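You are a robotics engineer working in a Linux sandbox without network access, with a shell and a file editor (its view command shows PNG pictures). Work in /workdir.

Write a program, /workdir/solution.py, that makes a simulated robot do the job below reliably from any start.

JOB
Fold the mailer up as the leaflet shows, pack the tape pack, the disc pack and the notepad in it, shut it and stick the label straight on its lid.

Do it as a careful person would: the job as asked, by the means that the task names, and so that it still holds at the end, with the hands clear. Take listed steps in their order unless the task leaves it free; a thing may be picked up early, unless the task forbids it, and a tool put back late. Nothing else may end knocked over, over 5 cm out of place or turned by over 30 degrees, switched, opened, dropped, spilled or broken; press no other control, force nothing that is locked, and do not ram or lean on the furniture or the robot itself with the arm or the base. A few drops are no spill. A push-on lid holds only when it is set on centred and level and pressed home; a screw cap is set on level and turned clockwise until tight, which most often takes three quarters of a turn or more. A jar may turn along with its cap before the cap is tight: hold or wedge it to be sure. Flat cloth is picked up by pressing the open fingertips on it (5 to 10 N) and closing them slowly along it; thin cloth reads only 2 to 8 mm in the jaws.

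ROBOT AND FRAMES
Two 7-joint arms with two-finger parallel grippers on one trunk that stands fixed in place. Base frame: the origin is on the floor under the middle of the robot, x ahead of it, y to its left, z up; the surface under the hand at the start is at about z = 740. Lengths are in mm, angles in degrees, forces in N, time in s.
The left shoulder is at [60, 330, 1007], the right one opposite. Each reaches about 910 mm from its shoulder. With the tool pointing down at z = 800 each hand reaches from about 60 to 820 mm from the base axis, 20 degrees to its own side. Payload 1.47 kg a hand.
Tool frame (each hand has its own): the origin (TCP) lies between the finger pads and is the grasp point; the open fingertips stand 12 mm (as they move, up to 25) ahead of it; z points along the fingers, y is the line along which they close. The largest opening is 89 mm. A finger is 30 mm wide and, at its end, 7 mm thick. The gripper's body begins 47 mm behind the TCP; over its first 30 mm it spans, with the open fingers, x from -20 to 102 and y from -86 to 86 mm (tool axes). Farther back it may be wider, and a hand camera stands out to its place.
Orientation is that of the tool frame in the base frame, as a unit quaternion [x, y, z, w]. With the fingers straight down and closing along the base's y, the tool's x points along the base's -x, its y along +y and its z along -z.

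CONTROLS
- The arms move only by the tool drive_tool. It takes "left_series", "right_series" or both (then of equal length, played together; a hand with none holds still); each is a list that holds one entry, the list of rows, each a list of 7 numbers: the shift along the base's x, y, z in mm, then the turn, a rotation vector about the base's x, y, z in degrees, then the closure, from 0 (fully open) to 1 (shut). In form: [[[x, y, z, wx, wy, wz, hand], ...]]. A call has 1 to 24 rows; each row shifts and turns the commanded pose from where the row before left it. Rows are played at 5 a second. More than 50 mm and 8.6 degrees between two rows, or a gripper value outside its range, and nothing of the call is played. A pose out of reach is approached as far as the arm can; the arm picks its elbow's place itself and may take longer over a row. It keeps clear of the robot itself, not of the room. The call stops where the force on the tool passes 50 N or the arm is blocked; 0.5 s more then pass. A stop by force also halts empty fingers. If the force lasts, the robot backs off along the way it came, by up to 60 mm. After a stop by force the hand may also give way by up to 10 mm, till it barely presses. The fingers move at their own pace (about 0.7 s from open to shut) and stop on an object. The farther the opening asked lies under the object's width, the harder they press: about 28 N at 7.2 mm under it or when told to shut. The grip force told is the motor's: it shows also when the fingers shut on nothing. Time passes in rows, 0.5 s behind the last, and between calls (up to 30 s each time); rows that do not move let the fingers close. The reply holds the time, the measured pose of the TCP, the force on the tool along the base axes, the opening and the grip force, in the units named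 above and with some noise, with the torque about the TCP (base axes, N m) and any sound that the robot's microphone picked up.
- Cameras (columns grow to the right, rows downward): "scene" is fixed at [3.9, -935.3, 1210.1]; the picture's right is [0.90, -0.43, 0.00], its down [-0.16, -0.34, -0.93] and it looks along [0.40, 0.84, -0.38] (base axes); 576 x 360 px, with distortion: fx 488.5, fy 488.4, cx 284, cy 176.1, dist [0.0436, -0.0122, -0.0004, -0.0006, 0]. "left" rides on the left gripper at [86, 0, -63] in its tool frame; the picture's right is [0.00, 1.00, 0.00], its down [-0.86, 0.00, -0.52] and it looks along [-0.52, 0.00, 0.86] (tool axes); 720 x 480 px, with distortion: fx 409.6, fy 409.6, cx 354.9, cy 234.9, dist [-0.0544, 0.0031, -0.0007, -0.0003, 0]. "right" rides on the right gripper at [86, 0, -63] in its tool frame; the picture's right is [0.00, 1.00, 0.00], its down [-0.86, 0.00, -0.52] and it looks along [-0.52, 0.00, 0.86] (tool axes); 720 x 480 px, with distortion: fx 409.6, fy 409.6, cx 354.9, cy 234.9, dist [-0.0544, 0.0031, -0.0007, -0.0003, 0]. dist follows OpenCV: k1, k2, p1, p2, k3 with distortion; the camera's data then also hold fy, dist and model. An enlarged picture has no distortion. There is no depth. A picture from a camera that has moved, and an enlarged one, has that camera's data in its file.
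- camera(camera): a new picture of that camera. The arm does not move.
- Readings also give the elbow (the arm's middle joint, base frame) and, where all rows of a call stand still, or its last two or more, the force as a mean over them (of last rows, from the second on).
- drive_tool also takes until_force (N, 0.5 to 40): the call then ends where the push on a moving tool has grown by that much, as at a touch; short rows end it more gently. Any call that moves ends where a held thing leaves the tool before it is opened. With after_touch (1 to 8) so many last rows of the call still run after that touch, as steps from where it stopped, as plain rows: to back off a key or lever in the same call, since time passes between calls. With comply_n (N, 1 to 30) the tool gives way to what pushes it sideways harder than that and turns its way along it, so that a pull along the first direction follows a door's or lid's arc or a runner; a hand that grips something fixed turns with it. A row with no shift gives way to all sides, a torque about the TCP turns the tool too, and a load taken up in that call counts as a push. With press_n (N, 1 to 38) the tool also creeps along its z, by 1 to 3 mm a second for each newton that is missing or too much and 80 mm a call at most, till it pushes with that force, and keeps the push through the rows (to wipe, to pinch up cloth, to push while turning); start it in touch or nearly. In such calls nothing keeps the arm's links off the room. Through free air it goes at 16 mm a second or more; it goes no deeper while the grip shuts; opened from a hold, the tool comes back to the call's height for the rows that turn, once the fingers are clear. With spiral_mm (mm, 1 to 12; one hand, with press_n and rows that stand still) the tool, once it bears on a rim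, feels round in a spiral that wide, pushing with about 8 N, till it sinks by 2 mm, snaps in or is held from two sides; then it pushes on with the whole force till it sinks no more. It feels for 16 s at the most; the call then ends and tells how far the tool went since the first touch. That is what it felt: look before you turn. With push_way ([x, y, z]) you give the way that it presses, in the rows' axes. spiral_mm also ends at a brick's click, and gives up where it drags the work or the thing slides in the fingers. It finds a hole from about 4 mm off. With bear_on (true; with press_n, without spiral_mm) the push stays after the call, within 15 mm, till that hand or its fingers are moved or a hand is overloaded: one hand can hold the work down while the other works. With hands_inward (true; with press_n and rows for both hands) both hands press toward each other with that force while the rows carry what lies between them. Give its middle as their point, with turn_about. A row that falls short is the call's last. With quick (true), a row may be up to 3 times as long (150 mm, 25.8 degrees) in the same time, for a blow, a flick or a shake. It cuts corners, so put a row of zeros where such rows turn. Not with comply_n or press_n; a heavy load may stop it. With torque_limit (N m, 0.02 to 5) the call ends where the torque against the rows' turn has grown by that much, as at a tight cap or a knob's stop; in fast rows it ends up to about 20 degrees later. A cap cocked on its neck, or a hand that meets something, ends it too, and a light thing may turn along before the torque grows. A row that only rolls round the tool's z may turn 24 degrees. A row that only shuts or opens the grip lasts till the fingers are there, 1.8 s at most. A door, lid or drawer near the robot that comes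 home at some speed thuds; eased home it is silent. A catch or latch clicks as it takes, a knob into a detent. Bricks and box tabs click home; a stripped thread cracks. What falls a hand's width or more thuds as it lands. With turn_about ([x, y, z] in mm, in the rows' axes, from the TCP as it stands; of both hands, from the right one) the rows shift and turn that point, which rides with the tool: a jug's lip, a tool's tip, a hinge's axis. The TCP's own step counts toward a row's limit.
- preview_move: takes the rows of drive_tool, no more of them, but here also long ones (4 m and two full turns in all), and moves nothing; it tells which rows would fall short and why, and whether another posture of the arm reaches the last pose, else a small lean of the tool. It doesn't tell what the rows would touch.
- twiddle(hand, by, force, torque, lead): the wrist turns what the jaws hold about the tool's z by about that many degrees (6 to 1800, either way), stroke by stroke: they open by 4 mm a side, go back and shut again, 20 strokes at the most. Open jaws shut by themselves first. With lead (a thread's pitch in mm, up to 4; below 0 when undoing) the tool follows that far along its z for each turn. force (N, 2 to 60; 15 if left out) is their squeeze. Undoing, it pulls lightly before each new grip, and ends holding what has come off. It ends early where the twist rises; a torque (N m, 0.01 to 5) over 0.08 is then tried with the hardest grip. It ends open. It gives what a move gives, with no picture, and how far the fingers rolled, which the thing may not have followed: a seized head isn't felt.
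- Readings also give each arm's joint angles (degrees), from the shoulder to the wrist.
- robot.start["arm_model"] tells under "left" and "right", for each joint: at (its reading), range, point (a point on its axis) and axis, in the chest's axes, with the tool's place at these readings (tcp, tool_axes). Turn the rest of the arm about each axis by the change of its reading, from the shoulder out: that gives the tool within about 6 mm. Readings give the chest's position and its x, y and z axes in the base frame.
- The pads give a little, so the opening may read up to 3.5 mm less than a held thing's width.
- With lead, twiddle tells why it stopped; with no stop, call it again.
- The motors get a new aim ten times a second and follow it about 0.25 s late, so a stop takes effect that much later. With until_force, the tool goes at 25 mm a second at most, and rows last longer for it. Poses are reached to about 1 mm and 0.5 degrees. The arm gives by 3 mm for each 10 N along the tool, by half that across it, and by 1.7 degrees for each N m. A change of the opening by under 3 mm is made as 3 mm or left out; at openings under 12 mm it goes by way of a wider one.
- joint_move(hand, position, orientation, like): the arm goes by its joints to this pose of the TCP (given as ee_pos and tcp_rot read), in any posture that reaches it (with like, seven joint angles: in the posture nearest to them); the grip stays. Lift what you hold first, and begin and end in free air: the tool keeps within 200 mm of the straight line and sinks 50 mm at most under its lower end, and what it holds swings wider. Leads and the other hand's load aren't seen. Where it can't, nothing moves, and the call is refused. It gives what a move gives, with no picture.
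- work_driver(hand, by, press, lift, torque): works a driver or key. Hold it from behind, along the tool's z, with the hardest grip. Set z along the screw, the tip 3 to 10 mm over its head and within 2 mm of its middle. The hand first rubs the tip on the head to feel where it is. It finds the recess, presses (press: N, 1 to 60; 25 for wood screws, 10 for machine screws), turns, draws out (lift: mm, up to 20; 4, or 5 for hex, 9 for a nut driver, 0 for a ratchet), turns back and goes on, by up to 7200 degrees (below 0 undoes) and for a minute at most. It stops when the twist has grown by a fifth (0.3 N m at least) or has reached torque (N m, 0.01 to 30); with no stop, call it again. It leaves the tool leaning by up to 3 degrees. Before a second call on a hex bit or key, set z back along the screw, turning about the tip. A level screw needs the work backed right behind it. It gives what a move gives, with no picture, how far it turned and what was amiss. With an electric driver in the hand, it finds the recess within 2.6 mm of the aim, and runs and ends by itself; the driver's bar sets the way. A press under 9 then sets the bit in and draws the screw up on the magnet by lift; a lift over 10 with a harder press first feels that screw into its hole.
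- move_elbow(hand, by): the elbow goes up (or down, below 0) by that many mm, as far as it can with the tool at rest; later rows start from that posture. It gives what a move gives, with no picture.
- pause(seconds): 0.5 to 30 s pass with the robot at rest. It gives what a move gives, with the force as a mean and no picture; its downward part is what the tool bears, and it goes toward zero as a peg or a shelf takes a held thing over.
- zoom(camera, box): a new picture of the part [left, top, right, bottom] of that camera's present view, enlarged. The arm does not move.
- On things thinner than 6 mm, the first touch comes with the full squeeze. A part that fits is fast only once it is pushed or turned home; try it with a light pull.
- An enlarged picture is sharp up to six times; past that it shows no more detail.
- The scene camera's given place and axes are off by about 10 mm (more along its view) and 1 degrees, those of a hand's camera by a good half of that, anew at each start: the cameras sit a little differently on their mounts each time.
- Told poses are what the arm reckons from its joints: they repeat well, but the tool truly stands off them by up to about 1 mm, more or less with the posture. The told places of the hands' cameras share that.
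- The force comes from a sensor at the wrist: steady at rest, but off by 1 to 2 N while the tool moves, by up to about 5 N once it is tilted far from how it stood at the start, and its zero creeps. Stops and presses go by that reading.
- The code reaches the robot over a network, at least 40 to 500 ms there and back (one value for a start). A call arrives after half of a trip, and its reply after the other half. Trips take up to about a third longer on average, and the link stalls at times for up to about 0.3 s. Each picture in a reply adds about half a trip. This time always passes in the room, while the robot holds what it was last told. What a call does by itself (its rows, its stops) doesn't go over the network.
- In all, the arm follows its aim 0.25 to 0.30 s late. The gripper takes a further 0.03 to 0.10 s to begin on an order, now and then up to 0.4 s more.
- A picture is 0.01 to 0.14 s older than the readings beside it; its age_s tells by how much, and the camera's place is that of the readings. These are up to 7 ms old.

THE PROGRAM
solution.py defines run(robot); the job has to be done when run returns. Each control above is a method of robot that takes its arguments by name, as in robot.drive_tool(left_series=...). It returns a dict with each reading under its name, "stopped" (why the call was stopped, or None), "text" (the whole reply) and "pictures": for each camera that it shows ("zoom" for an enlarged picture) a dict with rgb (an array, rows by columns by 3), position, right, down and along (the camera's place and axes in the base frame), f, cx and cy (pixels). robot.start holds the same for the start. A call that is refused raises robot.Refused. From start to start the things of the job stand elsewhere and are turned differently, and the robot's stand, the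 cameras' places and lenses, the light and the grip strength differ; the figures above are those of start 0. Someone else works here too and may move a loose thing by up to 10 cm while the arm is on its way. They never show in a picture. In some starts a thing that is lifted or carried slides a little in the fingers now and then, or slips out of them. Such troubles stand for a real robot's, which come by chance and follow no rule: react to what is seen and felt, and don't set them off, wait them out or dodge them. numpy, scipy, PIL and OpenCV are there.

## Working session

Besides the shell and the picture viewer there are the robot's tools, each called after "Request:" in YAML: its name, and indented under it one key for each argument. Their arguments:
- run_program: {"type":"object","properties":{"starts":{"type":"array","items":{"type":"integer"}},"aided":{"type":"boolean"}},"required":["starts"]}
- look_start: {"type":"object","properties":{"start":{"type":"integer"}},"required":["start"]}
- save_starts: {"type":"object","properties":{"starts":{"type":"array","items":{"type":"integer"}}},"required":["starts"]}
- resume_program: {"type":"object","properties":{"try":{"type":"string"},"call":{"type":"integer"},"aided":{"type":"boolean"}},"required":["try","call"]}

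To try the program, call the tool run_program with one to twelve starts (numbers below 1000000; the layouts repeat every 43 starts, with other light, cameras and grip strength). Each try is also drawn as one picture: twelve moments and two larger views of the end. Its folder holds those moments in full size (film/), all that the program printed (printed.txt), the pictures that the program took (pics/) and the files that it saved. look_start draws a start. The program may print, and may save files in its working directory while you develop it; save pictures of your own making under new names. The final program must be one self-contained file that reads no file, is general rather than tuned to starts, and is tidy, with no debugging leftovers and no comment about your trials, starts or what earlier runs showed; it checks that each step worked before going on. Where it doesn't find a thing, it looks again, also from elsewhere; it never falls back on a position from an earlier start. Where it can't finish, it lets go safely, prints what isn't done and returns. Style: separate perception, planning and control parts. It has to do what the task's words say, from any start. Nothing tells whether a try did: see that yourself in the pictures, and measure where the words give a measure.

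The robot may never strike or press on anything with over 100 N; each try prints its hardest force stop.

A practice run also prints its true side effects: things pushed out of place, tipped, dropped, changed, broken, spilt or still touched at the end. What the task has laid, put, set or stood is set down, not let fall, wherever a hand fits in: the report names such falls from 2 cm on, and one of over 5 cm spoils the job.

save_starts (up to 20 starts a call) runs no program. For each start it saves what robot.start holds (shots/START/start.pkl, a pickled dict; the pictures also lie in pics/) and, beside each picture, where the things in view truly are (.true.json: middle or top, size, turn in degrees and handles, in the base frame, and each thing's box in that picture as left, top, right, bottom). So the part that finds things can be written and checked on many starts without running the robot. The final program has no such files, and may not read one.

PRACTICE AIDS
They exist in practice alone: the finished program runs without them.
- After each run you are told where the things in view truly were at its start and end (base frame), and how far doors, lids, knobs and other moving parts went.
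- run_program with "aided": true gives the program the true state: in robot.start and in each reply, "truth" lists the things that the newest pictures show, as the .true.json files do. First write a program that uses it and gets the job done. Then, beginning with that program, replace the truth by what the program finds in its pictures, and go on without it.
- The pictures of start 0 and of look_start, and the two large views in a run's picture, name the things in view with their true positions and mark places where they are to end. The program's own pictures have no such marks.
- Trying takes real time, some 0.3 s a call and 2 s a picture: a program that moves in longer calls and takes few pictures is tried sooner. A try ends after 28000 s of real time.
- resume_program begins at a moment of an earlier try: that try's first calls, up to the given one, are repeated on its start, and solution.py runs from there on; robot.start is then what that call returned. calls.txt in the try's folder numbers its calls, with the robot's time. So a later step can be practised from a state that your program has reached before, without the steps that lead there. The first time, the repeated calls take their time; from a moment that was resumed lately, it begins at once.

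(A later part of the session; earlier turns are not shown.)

```bash
cd /workdir; cat src/a_base.py src/b_card.py; cat dev/build.py
```

```text
import re
from collections import namedtuple
from contextlib import suppress
from functools import partial

import cv2
import numpy as np
from scipy.optimize import least_squares
from scipy.spatial.transform import Rotation

# ---------------------------------------------------------------- geometry

LEFT, RIGHT = "left", "right"
SIDE = {LEFT: 1, RIGHT: -1}
OTHER = {LEFT: RIGHT, RIGHT: LEFT}
OPEN = 88.8
POINT_DOWN = Rotation.from_quat([0, 1, 0, 0])
CAMERA_PLACE = np.array([86.0, 0.0, -63.0])
CAMERA_AXES = np.array([[0.0, 1.0, 0.0], [-0.855, 0.0, -0.518], [-0.518, 0.0, 0.855]])
CAMERA_TILT = 31.2


class Failure(Exception):
    """A step did not work and cannot be put right."""


def vec(*values):
    return np.array(values, float)


def sin(degrees):
    return np.sin(np.radians(degrees))


def cos(degrees):
    return np.cos(np.radians(degrees))


def wrap(degrees, period=360):
    return (degrees + period / 2) % period - period / 2


def spin(axis, degrees):
    return Rotation.from_rotvec(np.asarray(axis, float) * degrees, degrees=True)


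def about_z(degrees):
    return spin((0, 0, 1), degrees)


def steps(first, last, step):
    """Evenly spaced values from first to last, at most step apart."""
    return np.linspace(first, last, int(np.ceil(abs(last - first) / step)) + 1)


def reach(opening):
    """How far the fingertips stand ahead of the TCP at this opening."""
    return float(np.interp(opening, [0, 8.4, 22, 33, 44, 56, 67, 78, OPEN],
                           [24.7, 25.5, 25.5, 25.1, 24.1, 22.3, 19.8, 16.6, 12.5]))


class Pose:
    """A hand's pose in the base frame.

    tip lies midway between the fingertips, heading is the side that the camera stands out to,
    and lean is a level vector: the way the wrist leans off the vertical, in degrees.
    """

    def __init__(self, tip, heading, lean=(0, 0), opening=0.0):
        self.tip = np.array(tip, float)
        self.heading = float(heading)
        self.lean = np.array(lean, float)
        self.opening = float(opening)

    @classmethod
    def of_tool(cls, tcp, rotation, opening, near):
        """The pose of a tool frame, with its heading within half a turn of near."""
        back = -rotation.apply([0, 0, 1])
        level = max(np.hypot(back[0], back[1]), 1e-9)
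        lean = back[:2] / level * np.degrees(np.arctan2(level, back[2]))
        camera = (spin((-lean[1], lean[0], 0), 1).inv() * rotation).apply([1, 0, 0])
        heading = near + wrap(np.degrees(np.arctan2(camera[1], camera[0])) - near)
        return cls(tcp - back * reach(opening), heading, lean, opening)

    @property
    def rotation(self):
        return spin((-self.lean[1], self.lean[0], 0), 1) * about_z(self.heading + 180) * POINT_DOWN

    @property
    def tcp(self):
        return self.tip - self.rotation.apply([0, 0, reach(self.opening)])

    def but(self, **changes):
        return Pose(**{**vars(self), **changes})

    def shifted(self, *shift):
        return self.but(tip=self.tip + np.ravel(shift))

    def backed(self, distance):
        return self.shifted(self.rotation.apply([0, 0, -distance]))

    def turned(self, point, turn):
        """This pose carried round a point by a rotation."""
        heading = self.heading + turn.as_rotvec(degrees=True)[2]
        return Pose.of_tool(point + turn.apply(self.tcp - point), turn * self.rotation, self.opening, heading)

    def apart(self, other):
        """How far two poses differ, with a degree counted as two millimetres."""
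        return np.linalg.norm(self.tip - other.tip) + 2 * np.degrees((self.rotation * other.rotation.inv()).magnitude())

    def towards(self, other, part):
        return Pose(*(mine + (theirs - mine) * part
                      for mine, theirs in zip(vars(self).values(), vars(other).values())))


class Frame:
    """A level frame: an origin and the heading of its x axis."""

    def __init__(self, origin, heading):
        self.origin = np.array(origin, float)
        self.heading = float(heading)

    def way(self, *local):
        return about_z(self.heading).apply(np.ravel(local))

    def point(self, *local):
        return self.origin + self.way(*local)

    def local(self, points):
        return about_z(-self.heading).apply(np.asarray(points, float) - self.origin)

    def pose(self, hand, tip, turn, lean=(0, 0), opening=0.0):
        """A hand's pose given in this frame.

        At turn 0 the camera stands out toward -x, at 90 toward the other arm, at 180 toward +x
        and at 270 toward the hand's own side, which is the range that its wrist can roll through.
        """
        return Pose(self.point(tip), self.heading + 180 + SIDE[hand] * turn, self.way(*lean, 0)[:2], opening)

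    def pad_pose(self, hand, point, facing, turn, lean=(0, 0), opening=OPEN):
        """A pose with the tip of one pad at a point: the pad whose face looks along facing."""
        pose = self.pose(hand, point, turn, lean, opening)
        across = pose.rotation.apply([0, 1, 0])
        return pose.shifted(across * np.sign(across @ self.way(facing)) * opening / 2)


# ---------------------------------------------------------------- the mailer's shape
# Its frame lies on the table under the middle of the base, with x toward the lid and y to the left.

TABLE = 740.0
CARD = 3.0
HALF_DEPTH, HALF_WIDTH, WALL = 61.5, 103.2, 73.0
LID, FLAP, SIDE_PANEL = 119.5, 65.0, 150.0


def mirrored(half):
    return half + [(x, -y) for x, y in reversed(half)]


def make_panels():
    """For each panel: its parent, a point on its crease, the crease's axis and its flat outline."""
    panels = {
        "base": (None, (0, 0), (0, 0), mirrored([(-61.5, 103.2), (61.5, 103.2)])),
        "front": ("base", (-61.5, 0), (0, 1),
                  mirrored([(-61.5, 100), (-134.5, 100), (-134.5, 11), (-127, 8), (-123.5, 0)])),
        "back": ("base", (61.5, 0), (0, -1), mirrored([(61.5, 100), (134.7, 100)])),
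        "lid": ("back", (134.7, 0), (0, -1), mirrored([(134.7, 92), (254, 92)])),
        "flap": ("lid", (254, 0), (0, -1), mirrored([(254, 86.5), (299, 86.5), (313, 81), (319, 66.5)])),
    }
    ear = [(64.5, 100), (64.5, 152), (68.5, 156), (116, 156), (129.5, 131), (132, 100)]
    wing = [(136.5, 92), (137, 100), (140.5, 110), (146, 120), (154, 130), (165, 140), (186.5, 155), (223, 155), (246, 92)]
    for name, side in SIDE.items():
        for part, parent, crease, outline in (
                ("front ear", "front", 100, [(-x, y) for x, y in ear]),
                ("back ear", "back", 100, ear),
                ("wing", "lid", 92, wing),
                ("outer", "base", 103.2, [(-62.5, 103.2), (-62.5, 176.2), (62.5, 176.2), (62.5, 103.2)]),
                ("top", f"{name} outer", 176.2, [(-58.5, 176.2), (-58.5, 183.1), (58.5, 183.1), (58.5, 176.2)]),
                ("inner", f"{name} top", 183.1, [(-58.5, 183.1), (-55.5, 253), (55.5, 253), (58.5, 183.1)])):
            panels[f"{name} {part}"] = (parent, (0, side * crease), (side, 0), [(x, side * y) for x, y in outline])
    return panels


PANELS = make_panels()


def placements(folds):
    """For each panel the rotation matrix and shift that take it from flat to the given fold angles."""
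    placed = {None: (np.eye(3), np.zeros(3))}
    for name, (parent, crease, axis, _) in PANELS.items():
        turn, shift = placed[parent]
        fold = cv2.Rodrigues(vec(*axis, 0) * np.radians(folds.get(name, 0)))[0]
        pivot = vec(*crease, CARD / 2)
        placed[name] = turn @ fold, shift + turn @ (pivot - fold @ pivot)
    return placed


# ---------------------------------------------------------------- the goods and the label
# Each is known by its size and by a sketch of its print: discs (x, y, radius) and bars (x from, to, y from, to).

Thing = namedtuple("Thing", "name size ground marks")
PAPER = (255, 250, 230)
NOTEPAD = Thing("notepad", (75, 52, 17), PAPER, [((245, 85, 75), -18, 0, 14), ((175, 195, 150), 3, 33, -3, 4)])
DISC_PACK = Thing("disc pack", (90, 50, 16), (70, 120, 70),
                  [((250, 200, 110), x, 7, 8) for x in (-27, -9, 9, 27)] + [((160, 190, 150), -35, 35, -16, -10)])
TAPE_PACK = Thing("tape pack", (110, 45, 17), (255, 195, 185),
                  [((215, 45, 35), -35, 5, 14), ((75, 115, 75), 0, 5, 14), ((250, 190, 90), 35, 5, 14),
                   ((215, 140, 135), -45, 45, -19, -13)] + [(PAPER, x, 5, 9) for x in (-35, 0, 35)])
LABEL = Thing("label", (100, 92, 0), (250, 250, 250),
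              [((250, 185, 175), -41, 38, 30, 37), ((140, 135, 130), -34, 34, -35, -20)]
              + [((200, 195, 190), -41, end, y, y + 7) for y, end in ((13, 40), (2, 22), (-9, 17))])
GOODS = (NOTEPAD, DISC_PACK, TAPE_PACK)
MAT, FEEDER = 8.0, 75.0


def top_of(thing, place, floor):
    """The middle of a thing's top when it lies at a place on a floor this high over the table."""
    return vec(*place[:2], TABLE + floor + thing.size[2])
import sys,glob
# usage: build.py final | build.py dev/exp.py
src=''.join(open(f).read() for f in sorted(glob.glob('/workdir/src/*.py')))
if sys.argv[1]!='final': src+='\n\n'+open('/workdir/dev/hooks.py').read()+'\n'+open(sys.argv[1]).read()
compile(src,'solution.py','exec')
open('/workdir/solution.py','w').write(src)
```

```bash
cd /workdir; cat src/c_sight.py
```

```text
# ---------------------------------------------------------------- perception

class View:
    """A hand camera's picture without distortion.

    mount corrects the told place of the camera: a shift in mm and a turn in degrees, in the camera's axes.
    """

    def __init__(self, picture, hand, mount, opening):
        self.hand, self.mount = hand, mount
        self.lens = np.array([[picture["f"], 0, picture["cx"]], [0, picture["fy"], picture["cy"]], [0, 0, 1]])
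        self.told = np.array(picture["position"]), np.array([picture[axis] for axis in ("right", "down", "along")])
        self.rgb = cv2.undistort(picture["rgb"], self.lens, np.array(picture["dist"])).astype(np.float32)
        self.blurred = {}
        self.clear = np.ones(self.rgb.shape[:2], np.uint8)
        for side in SIDE.values():
            finger = [(x, side * y, z) for x in (-19, 19)
                      for y, z in ((opening / 2 - 2, reach(opening) + 3), (opening / 2 + 12, reach(opening) + 3),
                                   (opening / 2 - 2, -25), (opening / 2 + 24, -25))]
            seen = (np.array(finger) - CAMERA_PLACE) @ CAMERA_AXES.T @ self.lens.T
            cv2.fillConvexPoly(self.clear, cv2.convexHull((seen[:, :2] / seen[:, 2:]).astype(np.int32)), 0)

    def camera(self, mount=None):
        """The camera's position and its axes as rows."""
        mount = self.mount if mount is None else mount
        position, axes = self.told
        return position + mount[:3] @ axes, cv2.Rodrigues(np.radians(mount[3:]))[0] @ axes

    def pixels(self, points, mount=None):
        position, axes = self.camera(mount)
        seen = (points - position) @ axes.T @ self.lens.T
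        return seen[..., :2] / np.maximum(seen[..., 2:], 5)

    def facing(self, pairs):
        """Of points on the card's two faces, paired along the first axis, which face is turned to the camera."""
        return (((pairs[1] - pairs[0]) * (self.told[0] - pairs[0])).sum(-1) > 0).astype(int)

    def points(self, pixels, height):
        """Where the lines of sight through pixels meet a level plane."""
        position, axes = self.camera()
        rays = np.c_[pixels, np.ones(len(pixels))] @ np.linalg.inv(self.lens).T @ axes
        return position + rays * ((height - position[2]) / np.minimum(rays[:, 2:], -0.05))

    def sample(self, image, pixels):
        pixels = pixels.astype(np.float32)
        return cv2.remap(image, pixels[..., 0], pixels[..., 1], cv2.INTER_LINEAR)

    def plan(self, frame, half, pitch):
        """The level plane round a frame's origin as a picture, and which of it is seen.

        It reaches half pixels of pitch mm to each side, with x along the columns and y along the rows.
        """
        position, axes = self.camera()
        plane = np.c_[frame.way(pitch, 0, 0), frame.way(0, pitch, 0), frame.point(-half * pitch, -half * pitch, 0) - position]
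        blur = round(0.4 * pitch * self.lens[0, 0] / np.linalg.norm(frame.origin - position), 1)
        if blur not in self.blurred:
            self.blurred[blur] = cv2.GaussianBlur(self.rgb, (0, 0), blur) if blur > 0.3 else self.rgb
        rgb, seen = (cv2.warpPerspective(image, self.lens @ axes @ plane, (2 * half + 1,) * 2,
                                         flags=cv2.INTER_LINEAR | cv2.WARP_INVERSE_MAP)
                     for image in (self.blurred[blur], self.clear))
        steps_x, steps_y = np.meshgrid(*[np.arange(2 * half + 1)] * 2, sparse=True)
        depth = axes[2] @ plane
        return rgb, (seen > 0) & (depth[0] * steps_x + depth[1] * steps_y + depth[2] > 0)


def tints(rgb):
    """Red against green, green against blue, and brightness. The first two change little with the light."""
    red, green, blue = np.moveaxis(rgb + 4, -1, 0)
    return np.log(red / green), np.log(green / blue), rgb.max(-1)


def is_card(rgb):
    red, _, bright = tints(rgb)
    return (red > 0.6) & (bright > 30)


def is_table(rgb):
    """Which pixels look like the wood that fills most of a picture."""
    red, yellow, bright = tints(rgb)
    wood = (red > 0.05) & (red < 0.4) & (yellow > 0.15) & (bright > 90)
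    if not wood.any():
        return wood
    paler = np.where(bright > 250, 0.13, 0.08)
    return (red < 0.6) & (yellow > np.median(yellow[wood]) - paler) & (bright > 0.72 * np.median(bright[wood]))


def largest_patch(mask):
    count, labels, stats, _ = cv2.connectedComponentsWithStats(mask.astype(np.uint8))
    return labels == 1 + np.argmax(stats[1:, cv2.CC_STAT_AREA]) if count > 1 else mask


def rim(outline, pitch=6):
    """Points along an outline, each with its neighbour 1 mm on."""
    corners = np.array(outline, float)
    points = []
    for start, end in zip(corners, np.roll(corners, -1, 0)):
        length = np.linalg.norm(end - start)
        for along in np.arange(min(pitch, length) / 2, length - 1, pitch):
            points.append([start + (end - start) * (along + ahead) / length for ahead in (0, 1)])
    return np.array(points)


def both_faces(flat):
    """Flat points on the card's underside and on its upper side, along a new first axis."""
    flat = np.asarray(flat, float)
    return np.stack([np.concatenate([flat, np.full(flat.shape[:-1] + (1,), z)], -1) for z in (0, CARD)])


CORNERS = {name: both_faces(panel[3]) for name, panel in PANELS.items()}
RIMS = {name: both_faces(rim(panel[3])) for name, panel in PANELS.items()}


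class Mailer:
    """The mailer's frame and fold angles, and how much of its outline the pictures bore out."""

    def __init__(self, frame, folds, agreement=0.0):
        self.frame, self.folds, self.agreement = frame, dict(folds), agreement

    def changed(self, change, free):
        """The mailer shifted by x and y, turned, and with the free folds bent further."""
        frame = Frame(self.frame.origin + (*change[:2], 0), self.frame.heading + change[2])
        return Mailer(frame, {**self.folds, **{name: self.folds.get(name, 0) + by for name, by in zip(free, change[3:])}})

    def placed(self, parts):
        """Points of each panel, given flat, in the base frame."""
        turn, placed = about_z(self.frame.heading).as_matrix(), placements(self.folds)
        return [points @ (turn @ placed[name][0]).T + turn @ placed[name][1] + self.frame.origin
                for name, points in parts.items()]

    def silhouette(self, view, mount=None, scale=1.0):
        """Where a picture would show the card's red faces. Its cut edges are not red."""
        drawn = np.zeros((int(view.rgb.shape[0] * scale), int(view.rgb.shape[1] * scale)), np.uint8)
        for faces in self.placed(CORNERS):
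            face = view.pixels(faces[view.facing(faces[:, 0])], mount)
            cv2.fillPoly(drawn, [np.clip(((face + 0.5) * scale - 0.5) * 8, -1e5, 1e5).astype(np.int32)], 1, shift=3)
        return drawn


def match_silhouette(views, guess, free=(), headings=(0,)):
    """The mailer near a guess whose silhouette best covers the red in the pictures."""
    scale = 0.25
    shrunk = [[cv2.resize(mask.astype(np.float32), None, fx=scale, fy=scale, interpolation=cv2.INTER_AREA)
               for mask in (is_card(view.rgb) & (view.clear > 0), view.clear & (view.rgb.max(-1) > 55))]
              for view in views]

    def cover(change):
        mailer = guess.changed(change, free)
        return sum(((2 * red - known) * mailer.silhouette(view, scale=scale)).sum()
                   for view, (red, known) in zip(views, shrunk))

    def climb(change, strides):
        best = cover(change)
        for stride in strides:
            for _ in range(8):
                before = best
                for step in np.diag([1, 1, 0.4] + [0.8] * len(free)) * stride:
                    for trial in (change + step, change - step):
                        if (score := cover(trial)) > best:
                            best, change = score, trial
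                if best == before:
                    break
        return best, change

    starts = [climb(vec(0, 0, heading, *[0] * len(free)), (32, 16)) for heading in headings]
    return guess.changed(climb(max(starts, key=lambda start: start[0])[1], (8, 4, 2))[1], free)


def outline_edges(view, mailer, mount, span):
    """Look across the mailer's outline for the edge of the red, up to span pixels either way.

    Returns the rim points that could be judged (face and index), their outward normals in the picture,
    and how far along these the edge lies from the picture's origin (NaN where there is none).
    """
    points = np.concatenate(mailer.placed(RIMS), 1)
    pixels = view.pixels(points, mount)
    along = pixels[1, :, 1] - pixels[1, :, 0]
    length = np.linalg.norm(along, axis=1, keepdims=True)
    index = np.tile(np.flatnonzero(length > 0.35), 2)
    normal = (along[:, ::-1] * (1, -1) / np.maximum(length, 1e-6))[index]
    normal[len(index) // 2:] *= -1
    face = view.facing(points[:, index, 0])
    place = pixels[face, index, 0]

    def across(image, offsets):
        return view.sample(image, place[:, None] + normal[:, None] * np.array(offsets)[:, None])

    drawn = mailer.silhouette(view, mount).astype(np.float32)
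    keep = (across(drawn, (2.5, 4, 6)).max(1) < 0.3) & (across(drawn, (-2.5, -4)).min(1) > 0.7)
    keep &= (across(view.clear, (-6, 0, 6)).min(1) > 0) & (across(view.rgb, (-4, 4)).max(-1).min(1) > 55)
    if not keep.any():
        return face[keep], index[keep], normal[keep], np.zeros(0)
    face, index, normal, place = face[keep], index[keep], normal[keep], place[keep]
    offsets = np.arange(-span - 3, span + 4)
    profile = np.clip(tints(across(view.rgb, offsets))[0], 0.3, 0.85)
    drop = profile[:, :-6] - profile[:, 6:]
    nearest = np.argmax(drop * (1 - 0.4 * abs(offsets[3:-3]) / span), 1)
    window = np.take_along_axis(profile, nearest[:, None] + np.arange(7), 1)
    falls = np.maximum(window[:, :-1] - window[:, 1:], 0)
    offset = nearest - span + falls @ np.arange(-2.5, 3) / np.maximum(falls.sum(1), 1e-6)
    return face, index, normal, np.where(drop.max(1) > 0.3, (place * normal).sum(1) + offset, np.nan)


def fit_outline(views, guess, free=(), calibrate=()):
    """Refine a guess of the mailer on the edges in the pictures, and with it the mounts of the named cameras.

    Returns the mailer and the mounts.
    """
    count = 3 + len(free)
    spread = vec(30, 30, 10, *[15] * len(free), *[5, 5, 5, 0.6, 0.6, 0.6] * len(calibrate))
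    values = np.zeros(len(spread))

    def unpack(values):
        mounts = {view.hand: view.mount for view in views}
        mounts.update({hand: values[count + 6 * k:count + 6 * k + 6] for k, hand in enumerate(calibrate)})
        return guess.changed(values[:count], free), mounts

    def misses(values):
        mailer, mounts = unpack(values)
        points = np.concatenate(mailer.placed(RIMS), 1)[:, :, 0]
        return np.concatenate([(view.pixels(points[face, index], mounts[view.hand]) * normal).sum(1) - edge
                               for view, (face, index, normal, edge) in zip(views, edges)])

    for span in (18, 12, 8, 5, 4, 4):
        mailer, mounts = unpack(values)
        edges = [outline_edges(view, mailer, mounts[view.hand], span) for view in views]
        miss = misses(values)
        found = np.isfinite(miss)
        if found.sum() < 12:
            return guess.changed(np.zeros(count), free), mounts
        slopes = np.stack([(misses(values + step) - miss)[found] / step.sum() for step in np.diag(spread / 100)], 1)
        change = np.zeros(len(values))
        for _ in range(6):
            weight = 0.2 / (1 + ((miss[found] + slopes @ change) / (span / 5)) ** 2)
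            change = -np.linalg.solve((slopes.T * weight) @ slopes + np.diag(spread ** -2),
                                      (slopes.T * weight) @ miss[found] + values / spread ** 2)
        values = values + change
    mailer, mounts = unpack(values)
    mailer.agreement = float(np.mean(np.nan_to_num(abs(misses(values)), nan=99) < 2.5))
    return mailer, mounts


def find_blank(views):
    """The flat mailer, wherever it lies in the pictures, or None."""
    patches = [largest_patch(is_card(view.rgb)) for view in views]
    view, patch = max(zip(views, patches), key=lambda pair: pair[1].sum())
    if patch.sum() < 5000:
        return None
    middle = view.points(np.argwhere(patch)[::20, ::-1], TABLE).mean(0)
    guess = match_silhouette(views, Mailer(Frame(middle, 0), {}), headings=range(-180, 180, 30))
    blank = fit_outline(views, guess)[0]
    return blank if blank.agreement > 0.3 else None


AGAINST_GLARE = vec((1, -1, 0), (0.5, 0.5, -1), (0.25, 0.25, 0.25))


def sketch(thing, pitch):
    """A thing's top as its print would look in a plan."""
    fine = 4 / pitch
    half = (np.array(thing.size[:2]) / 2 / pitch - 0.5).astype(int)
    x, y = np.meshgrid(*[(np.arange(8 * count + 4) - 4 * count - 1.5) / fine for count in half])
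    drawn = np.full(x.shape + (3,), thing.ground, np.float32)
    for shade, *shape in thing.marks:
        if len(shape) == 3:
            drawn[np.hypot(x - shape[0], y - shape[1]) < shape[2]] = shade
        else:
            drawn[(x > shape[0]) & (x < shape[1]) & (y > shape[2]) & (y < shape[3])] = shade
    return cv2.GaussianBlur(cv2.resize(drawn, tuple(map(int, 2 * half + 1)), interpolation=cv2.INTER_AREA), (0, 0), 0.6)


def match_print(view, frame, drawn, leeway, pitch):
    """Slide a sketch round a frame's origin. Returns its best likeness, from 0 to 1, and its frame there."""
    slide, rows, columns = int(leeway / pitch), drawn.shape[0] // 2, drawn.shape[1] // 2
    half = slide + max(rows, columns)
    rgb, seen = view.plan(frame, half, pitch)
    part = np.s_[half - slide - rows:half + slide + rows + 1, half - slide - columns:half + slide + columns + 1]
    likeness = cv2.matchTemplate(cv2.transform(rgb[part], AGAINST_GLARE), cv2.transform(drawn, AGAINST_GLARE),
                                 cv2.TM_CCOEFF_NORMED)
    inner = np.s_[half - slide:half + slide + 1, half - slide:half + slide + 1]
    box = drawn.shape[1::-1]
    spread = cv2.blur(rgb[..., 1] ** 2, box) - cv2.blur(rgb[..., 1], box) ** 2
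    likeness *= ((cv2.blur(seen.astype(np.float32), box) > 0.85) & (spread > 150))[inner]
    y, x = np.unravel_index(likeness.argmax(), likeness.shape)
    return float(likeness.max()), Frame(frame.point((x - slide) * pitch, (y - slide) * pitch, 0), frame.heading)


def match_edges(view, frame, size, leeway, pitch):
    """Slide a rectangle round a frame's origin. Returns how well edges bear it out, from 0 to 1, and its frame."""
    half_x, half_y = (int(round(length / 2 / pitch)) for length in size[:2])
    slide = int(leeway / pitch)
    half = max(half_x, half_y) + slide + 3
    rgb, seen = view.plan(frame, half, pitch)
    logs = cv2.GaussianBlur(np.log(rgb + 10), (0, 0), 1)
    seen = cv2.erode(seen.astype(np.uint8), np.ones((5, 5))).astype(np.float32)
    score = 1
    for across, side, places in (((1, 0), (1, 2 * half_y + 1), ((half_x, 0), (-half_x, 0))),
                                 ((0, 1), (2 * half_x + 1, 1), ((0, half_y), (0, -half_y)))):
        edges = np.tanh(abs(cv2.Sobel(logs, cv2.CV_32F, *across)).sum(-1) / (4 * pitch))
        strength = np.maximum(cv2.blur(edges * seen, side), 0) / np.maximum(cv2.blur(seen, side), 0.7)
        for x, y in places:
            score = score * strength[half + y - slide:half + y + slide + 1, half + x - slide:half + x + slide + 1] ** 0.25
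    y, x = np.unravel_index(score.argmax(), score.shape)
    return float(score.max()), Frame(frame.point((x - slide) * pitch, (y - slide) * pitch, 0), frame.heading)


def best(matches):
    return max(matches, key=lambda match: match[0])


def turns(frame, widest, step):
    return [Frame(frame.origin, frame.heading + turn) for turn in steps(-widest, widest, step)]


def confirm_thing(view, thing, frame):
    """Settle the frame of a thing's top on its edges. Returns how sure the find is, from 0 to 1, and that frame."""
    frame = best(match_edges(view, turned, thing.size, 4, 1) for turned in turns(frame, 6, 1.5))[1]
    edges, frame = best(match_edges(view, turned, thing.size, 1.5, 0.5) for turned in turns(frame, 1.5, 0.5))
    return match_print(view, frame, sketch(thing, 1.5), 1.5, 1.5)[0] * min(edges / 0.45, 1), frame


def find_thing(view, thing, near, radius):
    """Look for a thing whose top lies as high as the point near and within radius of it.

    Returns how sure the find is, from 0 to 1, and the frame of its top, with x the way that its print reads.
    """
    rough, fine = sketch(thing, 3), sketch(thing, 1.5)
    matches = [match_print(view, frame, rough, radius, 3) for frame in turns(Frame(near, 0), 175, 10)]
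    finds, tried = [], []
    for _, frame in sorted(matches, key=lambda match: -match[0]):
        if len(tried) < 6 and all(np.linalg.norm(frame.point(30, 0, 0) - other) > 15 for other in tried):
            tried.append(frame.point(30, 0, 0))
            turned = best(match_print(view, turned, fine, 8, 1.5) for turned in turns(frame, 16, 2))[1]
            finds += [confirm_thing(view, thing, guess) for guess in (frame, turned)]
    return best(finds)


def signed_distances(mask):
    """For each pixel, how far outside a mask it lies. Inside, that is below zero."""
    outside, inside = (cv2.distanceTransform(part.astype(np.uint8), cv2.DIST_L2, 5) for part in (~mask, mask))
    return outside - inside


def paper_at(view, point):
    """The patch of white paper that a picture shows at a point, with its print filled in, or None."""
    column, row = map(int, view.pixels(point))
    red, yellow, bright = tints(cv2.GaussianBlur(view.rgb, (0, 0), 1))
    near = np.s_[row - 25:row + 25, column - 25:column + 25]
    blank = bright[near] >= np.median(bright[near])
    own_red, own_yellow, own_bright = (np.median(tint[near][blank]) for tint in (red, yellow, bright))
    if own_red > 0.3:
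        return None
    white = (red < 0.3) & (yellow < own_yellow + 0.12) & (bright > 0.68 * own_bright)
    white = cv2.morphologyEx(white.astype(np.uint8), cv2.MORPH_OPEN, np.ones((3, 3)))
    outlines = [outline for outline in cv2.findContours(white, cv2.RETR_EXTERNAL, cv2.CHAIN_APPROX_NONE)[0]
                if cv2.pointPolygonTest(outline, (column, row), False) > 0 and cv2.contourArea(outline) > 3000]
    return cv2.fillPoly(np.zeros_like(white), outlines, 1) > 0 if outlines else None


def find_drooping(view, flat, size, held):
    """Look for a sheet that droops from a held point. flat is a guess of the frame that it would have if it did not.

    Returns the better frame that fits its outline, or None if no sheet hangs there.
    """
    paper = paper_at(view, flat.origin + 0.4 * (held - flat.origin) - (0, 0, 12))
    if paper is None:
        return None
    outside = signed_distances(paper)
    edge = both_faces(rim(mirrored([(-size[0] / 2, size[1] / 2), (size[0] / 2, size[1] / 2)]))[:, 0])[0]
    edge = edge[np.linalg.norm(edge - flat.local(held), axis=1) > 25]
    usual, spread = vec(0, 0, 0, 40, 10, 12), vec(8, 8, 10, 15, 15, 10)

    def misses(values):
        x, y, turn, way, slope, curl = values
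        points = flat.point(x, y, 0) + about_z(flat.heading + turn).apply(edge)
        along = flat.way(cos(way), sin(way), 0)
        length = np.maximum((points - held) @ along, 0)[:, None]
        dip = slope + curl * length / 100
        points += length * ((cos(dip) - 1) * along - sin(dip) * (0, 0, 1))
        return np.r_[view.sample(outside, view.pixels(points)[None])[0], 1.5 * (values - usual) / spread]

    def slopes(values):
        return np.stack([(misses(values + step) - misses(values - step)) / 2 / step.sum()
                         for step in np.diag(spread / 20)], 1)

    fits = [least_squares(misses, usual + (0, 0, 0, 0, steeper, 0), slopes, loss="soft_l1", x_scale=spread, max_nfev=40)
            for steeper in (0, 20, 50)]
    x, y, turn = min(fits, key=lambda fit: fit.cost).x[:3]
    return Frame(flat.point(x, y, 0), flat.heading + turn)


def taken_places(views, frame, half, pitch):
    """A plan of the table, true where the pictures show something other than its bare top or the mailer."""
    seen = bare = 0
    for view in views:
        rgb, shown = view.plan(frame, half, pitch)
        seen, bare = seen + shown, bare + (shown & (is_table(rgb) | is_card(rgb)))
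    closed = cv2.morphologyEx((bare < 0.35 * seen).astype(np.uint8), cv2.MORPH_CLOSE, np.ones((3, 3)))
    return cv2.morphologyEx(closed, cv2.MORPH_OPEN, np.ones((5, 5))) > 0
```

```bash
cd /workdir; cat src/c_tplan.py src/d_control.py
```

```text
# ---------------------------------------------------------------- planning: what an arm reaches

def shoulder(hand):
    return vec(60, SIDE[hand] * 330, 1007)


def in_reach(hand, pose):
    """Whether the wrist is near enough to the shoulder to leave the elbow bent."""
    along = pose.rotation.apply([0, 0, 1])
    flange = pose.tcp - 247 * along - shoulder(hand)
    return np.hypot(flange @ along, np.linalg.norm(np.cross(flange, along)) - 76) < 638


def raised(hand, pose, height):
    """A pose lifted to a height, and drawn toward the shoulder if it would be out of reach there."""
    if pose.tip[2] >= height:
        return pose
    pose = pose.shifted(0, 0, height - pose.tip[2])
    while not in_reach(hand, pose):
        pose = pose.shifted((shoulder(hand) - pose.tip) * (0.02, 0.02, 0))
    return pose


def elbow_up(hand, pose):
    """Rough joint angles for a hand that points down, with the shoulder untwisted and the elbow over the arm."""
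    x, y, _ = pose.tcp - shoulder(hand)
    inward = np.degrees(np.arctan2(-SIDE[hand] * y, x))
    return vec(inward - 10, 0, 10, 110, 0, 75, inward + SIDE[hand] * (pose.heading - 180) - 180)


def posture(model, hand, pose, rough):
    """The joint angles that reach a pose with the shoulder's twist as in some rough ones."""
    def misses(angles):
        turn, shift = np.eye(3), shoulder(hand) * (0, 0, 1)
        for by, axis, point in zip(angles - model["at"], model["axis"], model["point"]):
            step = cv2.Rodrigues(np.radians(by) * np.array(axis))[0]
            turn, shift = turn @ step, shift + turn @ (point - step @ point)
        askew = Rotation.from_matrix(turn @ np.transpose(model["tool_axes"])) * pose.rotation.inv()
        return np.r_[turn @ model["tcp"] + shift - pose.tcp, 5 * askew.as_rotvec(degrees=True),
                     (angles - rough) * (0.02, 0.02, 0.5, 0.02, 0.02, 0.02, 0.02)]

    return least_squares(misses, rough, max_nfev=20).x


# ---------------------------------------------------------------- planning: where the mailer lies for each step

# A station: the least, best and greatest x, y and heading at which both arms reach their work, and the zones
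# (x from, to, y from, to in the mailer's frame) taken up by the card, by fingers at the table, and by a hand's body.
Station = namedtuple("Station", "x y heading card fingers body")
SPREAD_CARD = [(-60, 60, -256, 256), (-85, 0, -100, 100)]
FLAT_CARD = SPREAD_CARD + [(66, 250, -158, 158), (250, 322, -88, 88)]
FOR_WALLS = Station((410, 430, 450), (-200, -100, -10), (0, 0, 8), FLAT_CARD, [], [(-140, 0, -160, 160)])
FOR_RIGHT_EARS = Station((420, 450, 520), (-200, -70, 60), (-8, 0, 4), SPREAD_CARD, [],
                         [(-200, -100, -220, 0), (-100, 50, -280, 0), (50, 200, -296, 0)])
FOR_LEFT_SIDE = Station((420, 450, 510), (-220, -100, 40), (-8, 0, 4), SPREAD_CARD,
                        [(-50, 0, 0, 296), (-80, 150, 0, 205)], [(-110, 0, -160, 0)])
FOR_RIGHT_SIDE = Station((470, 490, 540), (-160, -20, 130), (-8, 0, 12), [(-60, 60, -256, 0), (-85, 62, -100, 125)], [],
                         [(-100, 30, -420, 0)])
FOR_PACKING = Station((450, 470, 490), (-150, -70, -40), (0, 0, 0), [(-80, 66, -125, 125)], [(-60, 66, 0, 215)],
                      [(-200, 66, -225, 0)])


def zone_points(zones):
    return np.concatenate([rim([(x0, y0), (x1, y0), (x1, y1), (x0, y1)], 12)[:, 0] for x0, x1, y0, y1 in zones])


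class Site:
    """The table's front edge, and how far each place is from anything that stands there and from the tall feeder."""

    FRAME, HALF, PITCH = Frame((500, 0, TABLE), 0), 170, 4
    MARGIN = 20

    def __init__(self, taken, label):
        def feeder(front):
            corners = np.array([label.point(x, y, 0) for x, y in ((-58, front), (58, front), (58, 93), (-58, 93))])
            return cv2.fillConvexPoly(np.zeros(taken.shape, np.uint8), self.cells(corners[:, :2]).astype(np.int32), 1) > 0

        along = self.FRAME.origin[0] + self.PITCH * np.arange(-self.HALF, self.HALF + 1)
        floor = taken[self.HALF - 75:self.HALF + 75].mean(0) > 0.6
        self.edge = along[floor & (along < 450)].max(initial=0)
        taken = taken & (along > self.edge + 16)
        self.from_feeder = signed_distances(feeder(-44)) * self.PITCH
        self.from_any = signed_distances((taken & (self.from_feeder > 50)) | feeder(-21)) * self.PITCH

    def cells(self, points):
        return np.clip(np.round((points - self.FRAME.origin[:2]) / self.PITCH).astype(int) + self.HALF, 0, 2 * self.HALF)

    def crowding(self, distances, zones, places):
        """For each place (x, y, heading), by how much the zones lack their margin there."""
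        x, y = zone_points(zones).T
        along, across = cos(places[..., 2:]), sin(places[..., 2:])
        cells = self.cells(np.stack([x * along - y * across, x * across + y * along], -1) + places[..., None, :2])
        return np.maximum(self.MARGIN - distances[cells[..., 1], cells[..., 0]].min(-1), 0)

    def place(self, station):
        """The mailer's frame for a station."""
        ranges = station.x, station.y, station.heading
        places = np.stack(np.meshgrid(*[np.arange(least, most + 1, step) for (least, _, most), step
                                        in zip(ranges, (10, 5, 4))]), -1).reshape(-1, 3)
        cost = (self.crowding(self.from_any, station.card + station.fingers, places) ** 2
                + self.crowding(self.from_feeder, station.body, places) ** 2
                + np.maximum(self.edge + HALF_DEPTH + 10 - places[:, 0], 0)
                + abs(places - [best for _, best, _ in ranges]) @ (0.3, 0.1, 3))
        x, y, heading = places[cost.argmin()]
        return Frame((x, y, TABLE), heading)

    def route(self, start, station):
        """Two frames that take the mailer to a station with its card clear of what stands around."""
        goal = self.place(station)
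        first, last = (vec(*frame.origin[:2], frame.heading) for frame in (start, goal))
        detours = np.stack(np.meshgrid(*[np.arange(-80, 81, 20)] * 2, vec(-0.5, 0, 0.5) * (last - first)[2]), -1)
        detours = detours.reshape(-1, 3)
        middles = (first + last) / 2 + detours
        parts = np.linspace(0, 1, 7)[1:, None, None]
        ways = np.concatenate([first + (middles - first) * parts, middles + (last - middles) * parts])
        cost = (self.crowding(self.from_any, station.card, ways) ** 2).mean(0) + abs(detours) @ (0.3, 0.3, 0.3)
        x, y, heading = middles[cost.argmin()]
        return Frame((x, y, TABLE), heading), goal

# ---------------------------------------------------------------- control: the arms

class Arms:
    """Moves the two hands through poses and keeps track of what they were last told."""

    ROW_TIME = 0.2
    ROWS_A_CALL = 24
    UNLOADED = 2.5
    GIVE = 0.6
    HAND_LEVEL = (-28, 55, -52, 125, 65, 128, -97)
    CLEAR = TABLE + 310

    def __init__(self, robot):
        self.robot = robot
        self.reading = robot.start
        self.bearing = {}
        self.unplayed = {}
        self.clicks = 0
        self.aim = {hand: Pose((0, 0, 0), 180, opening=OPEN) for hand in SIDE}
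        for hand in SIDE:
            self.aim[hand] = self.measured(hand)

    def call(self, control, **arguments):
        reply = getattr(self.robot, control)(**arguments)
        if "left_ee_pos" in reply:
            self.reading = reply
        self.clicks += sum(line.count("click") for line in reply["text"].splitlines() if "heard" in line)
        return reply

    def measured(self, hand):
        aim = self.aim[hand]
        return Pose.of_tool(np.array(self.reading[hand + "_ee_pos"]),
                            Rotation.from_quat(self.reading[hand + "_tcp_rot"]), aim.opening, aim.heading)

    def force(self, hand):
        return np.array(self.reading[hand + "_wrist_force"])

    def width(self, hand):
        return self.reading[hand + "_grip_width"]

    def holds(self, hand):
        """Whether something keeps the fingers from shutting as far as they were told."""
        return self.width(hand) > self.aim[hand].opening + 1.2

    def rows(self, paths, speed):
        """The poses that each hand passes through, row by row."""
        now = {hand: self.aim[hand] for hand in paths}
        series = {hand: [] for hand in paths}
        for index in range(max(map(len, paths.values()))):
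            goal = {hand: path[min(index, len(path) - 1)] for hand, path in paths.items()}
            count = 1
            for hand in paths:
                a, b = now[hand], goal[hand]
                turn = abs(b.heading - a.heading) + np.linalg.norm(b.lean - a.lean)
                length = np.linalg.norm(b.tip - a.tip) / (speed * self.ROW_TIME)
                count = max(count, length, turn / 8, abs(b.opening - a.opening) / 25)
            count = int(np.ceil(count - 1e-6))
            for hand in paths:
                series[hand] += [now[hand].towards(goal[hand], (k + 1) / count) for k in range(count)]
            now = goal
        return series

    @staticmethod
    def row(before, after):
        turn = (after.rotation * before.rotation.inv()).as_rotvec(degrees=True)
        closure = np.clip(1 - after.opening / OPEN, 0, 1)
        return [float(value) for value in (*(after.tcp - before.tcp), *turn, closure)]

    def drive(self, paths, speed=180, **options):
        """Play one path for each given hand. Returns why it was stopped, or None."""
        for hand in paths:
            if np.linalg.norm(self.force(hand)) < self.UNLOADED:
                self.aim[hand] = self.measured(hand)
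        series = self.rows(paths, speed)
        for first in range(0, len(next(iter(series.values()))), self.ROWS_A_CALL):
            arguments = {}
            for hand, poses in series.items():
                poses = [self.aim[hand]] + poses[first:first + self.ROWS_A_CALL]
                arguments[hand + "_series"] = [[self.row(a, b) for a, b in zip(poses, poses[1:])]]
                self.aim[hand] = poses[-1]
            reply = self.call("drive_tool", **arguments, **options)
            stopped = reply["stopped"]
            if not stopped and "out of reach" in reply["text"]:
                if any(self.measured(hand).apart(self.aim[hand]) > 8 for hand in series):
                    stopped = "out of reach"
            if stopped or options:
                for hand in series:
                    self.aim[hand] = self.measured(hand)
            if stopped:
                row = re.search(r"in row (\d+)", stopped)
                played = first + int(row.group(1)) - 1 if row else first
                self.unplayed = {hand: poses[min(played, len(poses) - 1):] for hand, poses in series.items()}
                return stopped
        return None

    def move(self, hand, *poses, speed=180):
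        self.move_both({hand: poses}, speed)

    def move_both(self, paths, speed=180):
        """Play the paths to their ends. Card that springs off the pads stops a call, but does no harm."""
        stopped = self.drive(paths, speed)
        for _ in range(4):
            if not stopped or "left the tool" not in stopped:
                break
            stopped = self.drive(self.unplayed, speed)
        if stopped:
            raise Failure("a move was " + stopped)

    def swing(self, hand, pose, rough=None):
        """Go to a pose in free air by the joints, into a posture far from their ends. Returns whether it could."""
        angles = posture(self.robot.start["arm_model"][hand], hand, pose, elbow_up(hand, pose) if rough is None else rough)
        try:
            self.call("joint_move", hand=hand, position=pose.tcp.tolist(), orientation=pose.rotation.as_quat().tolist(),
                      like=angles.tolist())
        except self.robot.Refused:
            return False
        self.aim[hand] = pose.but(opening=self.aim[hand].opening)
        self.aim[hand] = self.measured(hand)
        return True

    def travel(self, hand, pose):
        """Go to a pose high over everything. Going by the joints undoes the twist that the arm gathers as it works."""
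        if self.aim[hand].tip[2] < self.CLEAR - 5:
            self.move(hand, raised(hand, self.aim[hand], self.CLEAR), speed=230)
        high = raised(hand, pose, self.CLEAR)
        if not self.swing(hand, high):
            self.move(hand, high, speed=230)
        if high is not pose or self.aim[hand].opening != pose.opening:
            self.move(hand, pose, speed=230)

    def park(self, hand):
        turn = np.clip(SIDE[hand] * (self.aim[hand].heading - 180), 45, 225)
        self.travel(hand, Frame((450, SIDE[hand] * 420, self.CLEAR), 0).pose(hand, (0, 0, 0), turn, opening=self.aim[hand].opening))

    def raise_elbow(self, hand):
        self.call("move_elbow", hand=hand, by=200)

    def shift(self, hand, *shift, speed=180):
        self.move(hand, self.aim[hand].shifted(*shift), speed=speed)

    def wait(self, seconds):
        self.call("pause", seconds=seconds)

    def jaws(self, hand, opening):
        """Open or shut the fingers with the wrist at rest. Returns the width that they came to."""
        aim = self.aim[hand]
        after = Pose.of_tool(aim.tcp, aim.rotation, opening, aim.heading)
        self.call("drive_tool", **{hand + "_series": [[self.row(after, after)]]})
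        self.aim[hand] = after
        return self.width(hand)

    def touch(self, hand, shift, force=2.0, speed=12):
        """Go along a shift until something is felt. Returns whether it was."""
        return self.drive({hand: [self.aim[hand].shifted(shift)]}, speed, until_force=force) is not None

    def press(self, hand, poses, way, force, speed=20, **options):
        """Go through poses while pushing along way."""
        way = [float(value) for value in np.asarray(way) / np.linalg.norm(way)]
        return self.drive({hand: poses}, speed, press_n=force, push_way=way, **options)

    def bear(self, hand, force, way):
        """Push, and keep pushing until this hand is moved again."""
        self.press(hand, [self.aim[hand]] * 4, way, force, bear_on=True)
        self.bearing[hand] = np.asarray(way) / np.linalg.norm(way) * force * self.GIVE - (0, 0, 20)

    def ease_off(self, hand):
        """End a push by going back the way it came and up, so that the hand drags nothing along."""
        self.drive({hand: [self.aim[hand].shifted(-self.bearing.pop(hand))]}, 50)

    def set_down(self, hand):
        """Lower whatever the hand may carry until it rests on something, and open."""
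        if self.holds(hand):
            self.touch(hand, (0, 0, TABLE - self.aim[hand].tip[2]), 3, 25)
        self.jaws(hand, min(self.width(hand) + 20, OPEN))

    def let_go(self, hand):
        """End whatever the hand is doing, and take it out of the way."""
        if hand in self.bearing:
            self.ease_off(hand)
        self.set_down(hand)
        if self.aim[hand].tip[2] < self.CLEAR - 5:
            self.drive({hand: [self.aim[hand].backed(80)]}, 60)
        self.park(hand)
```

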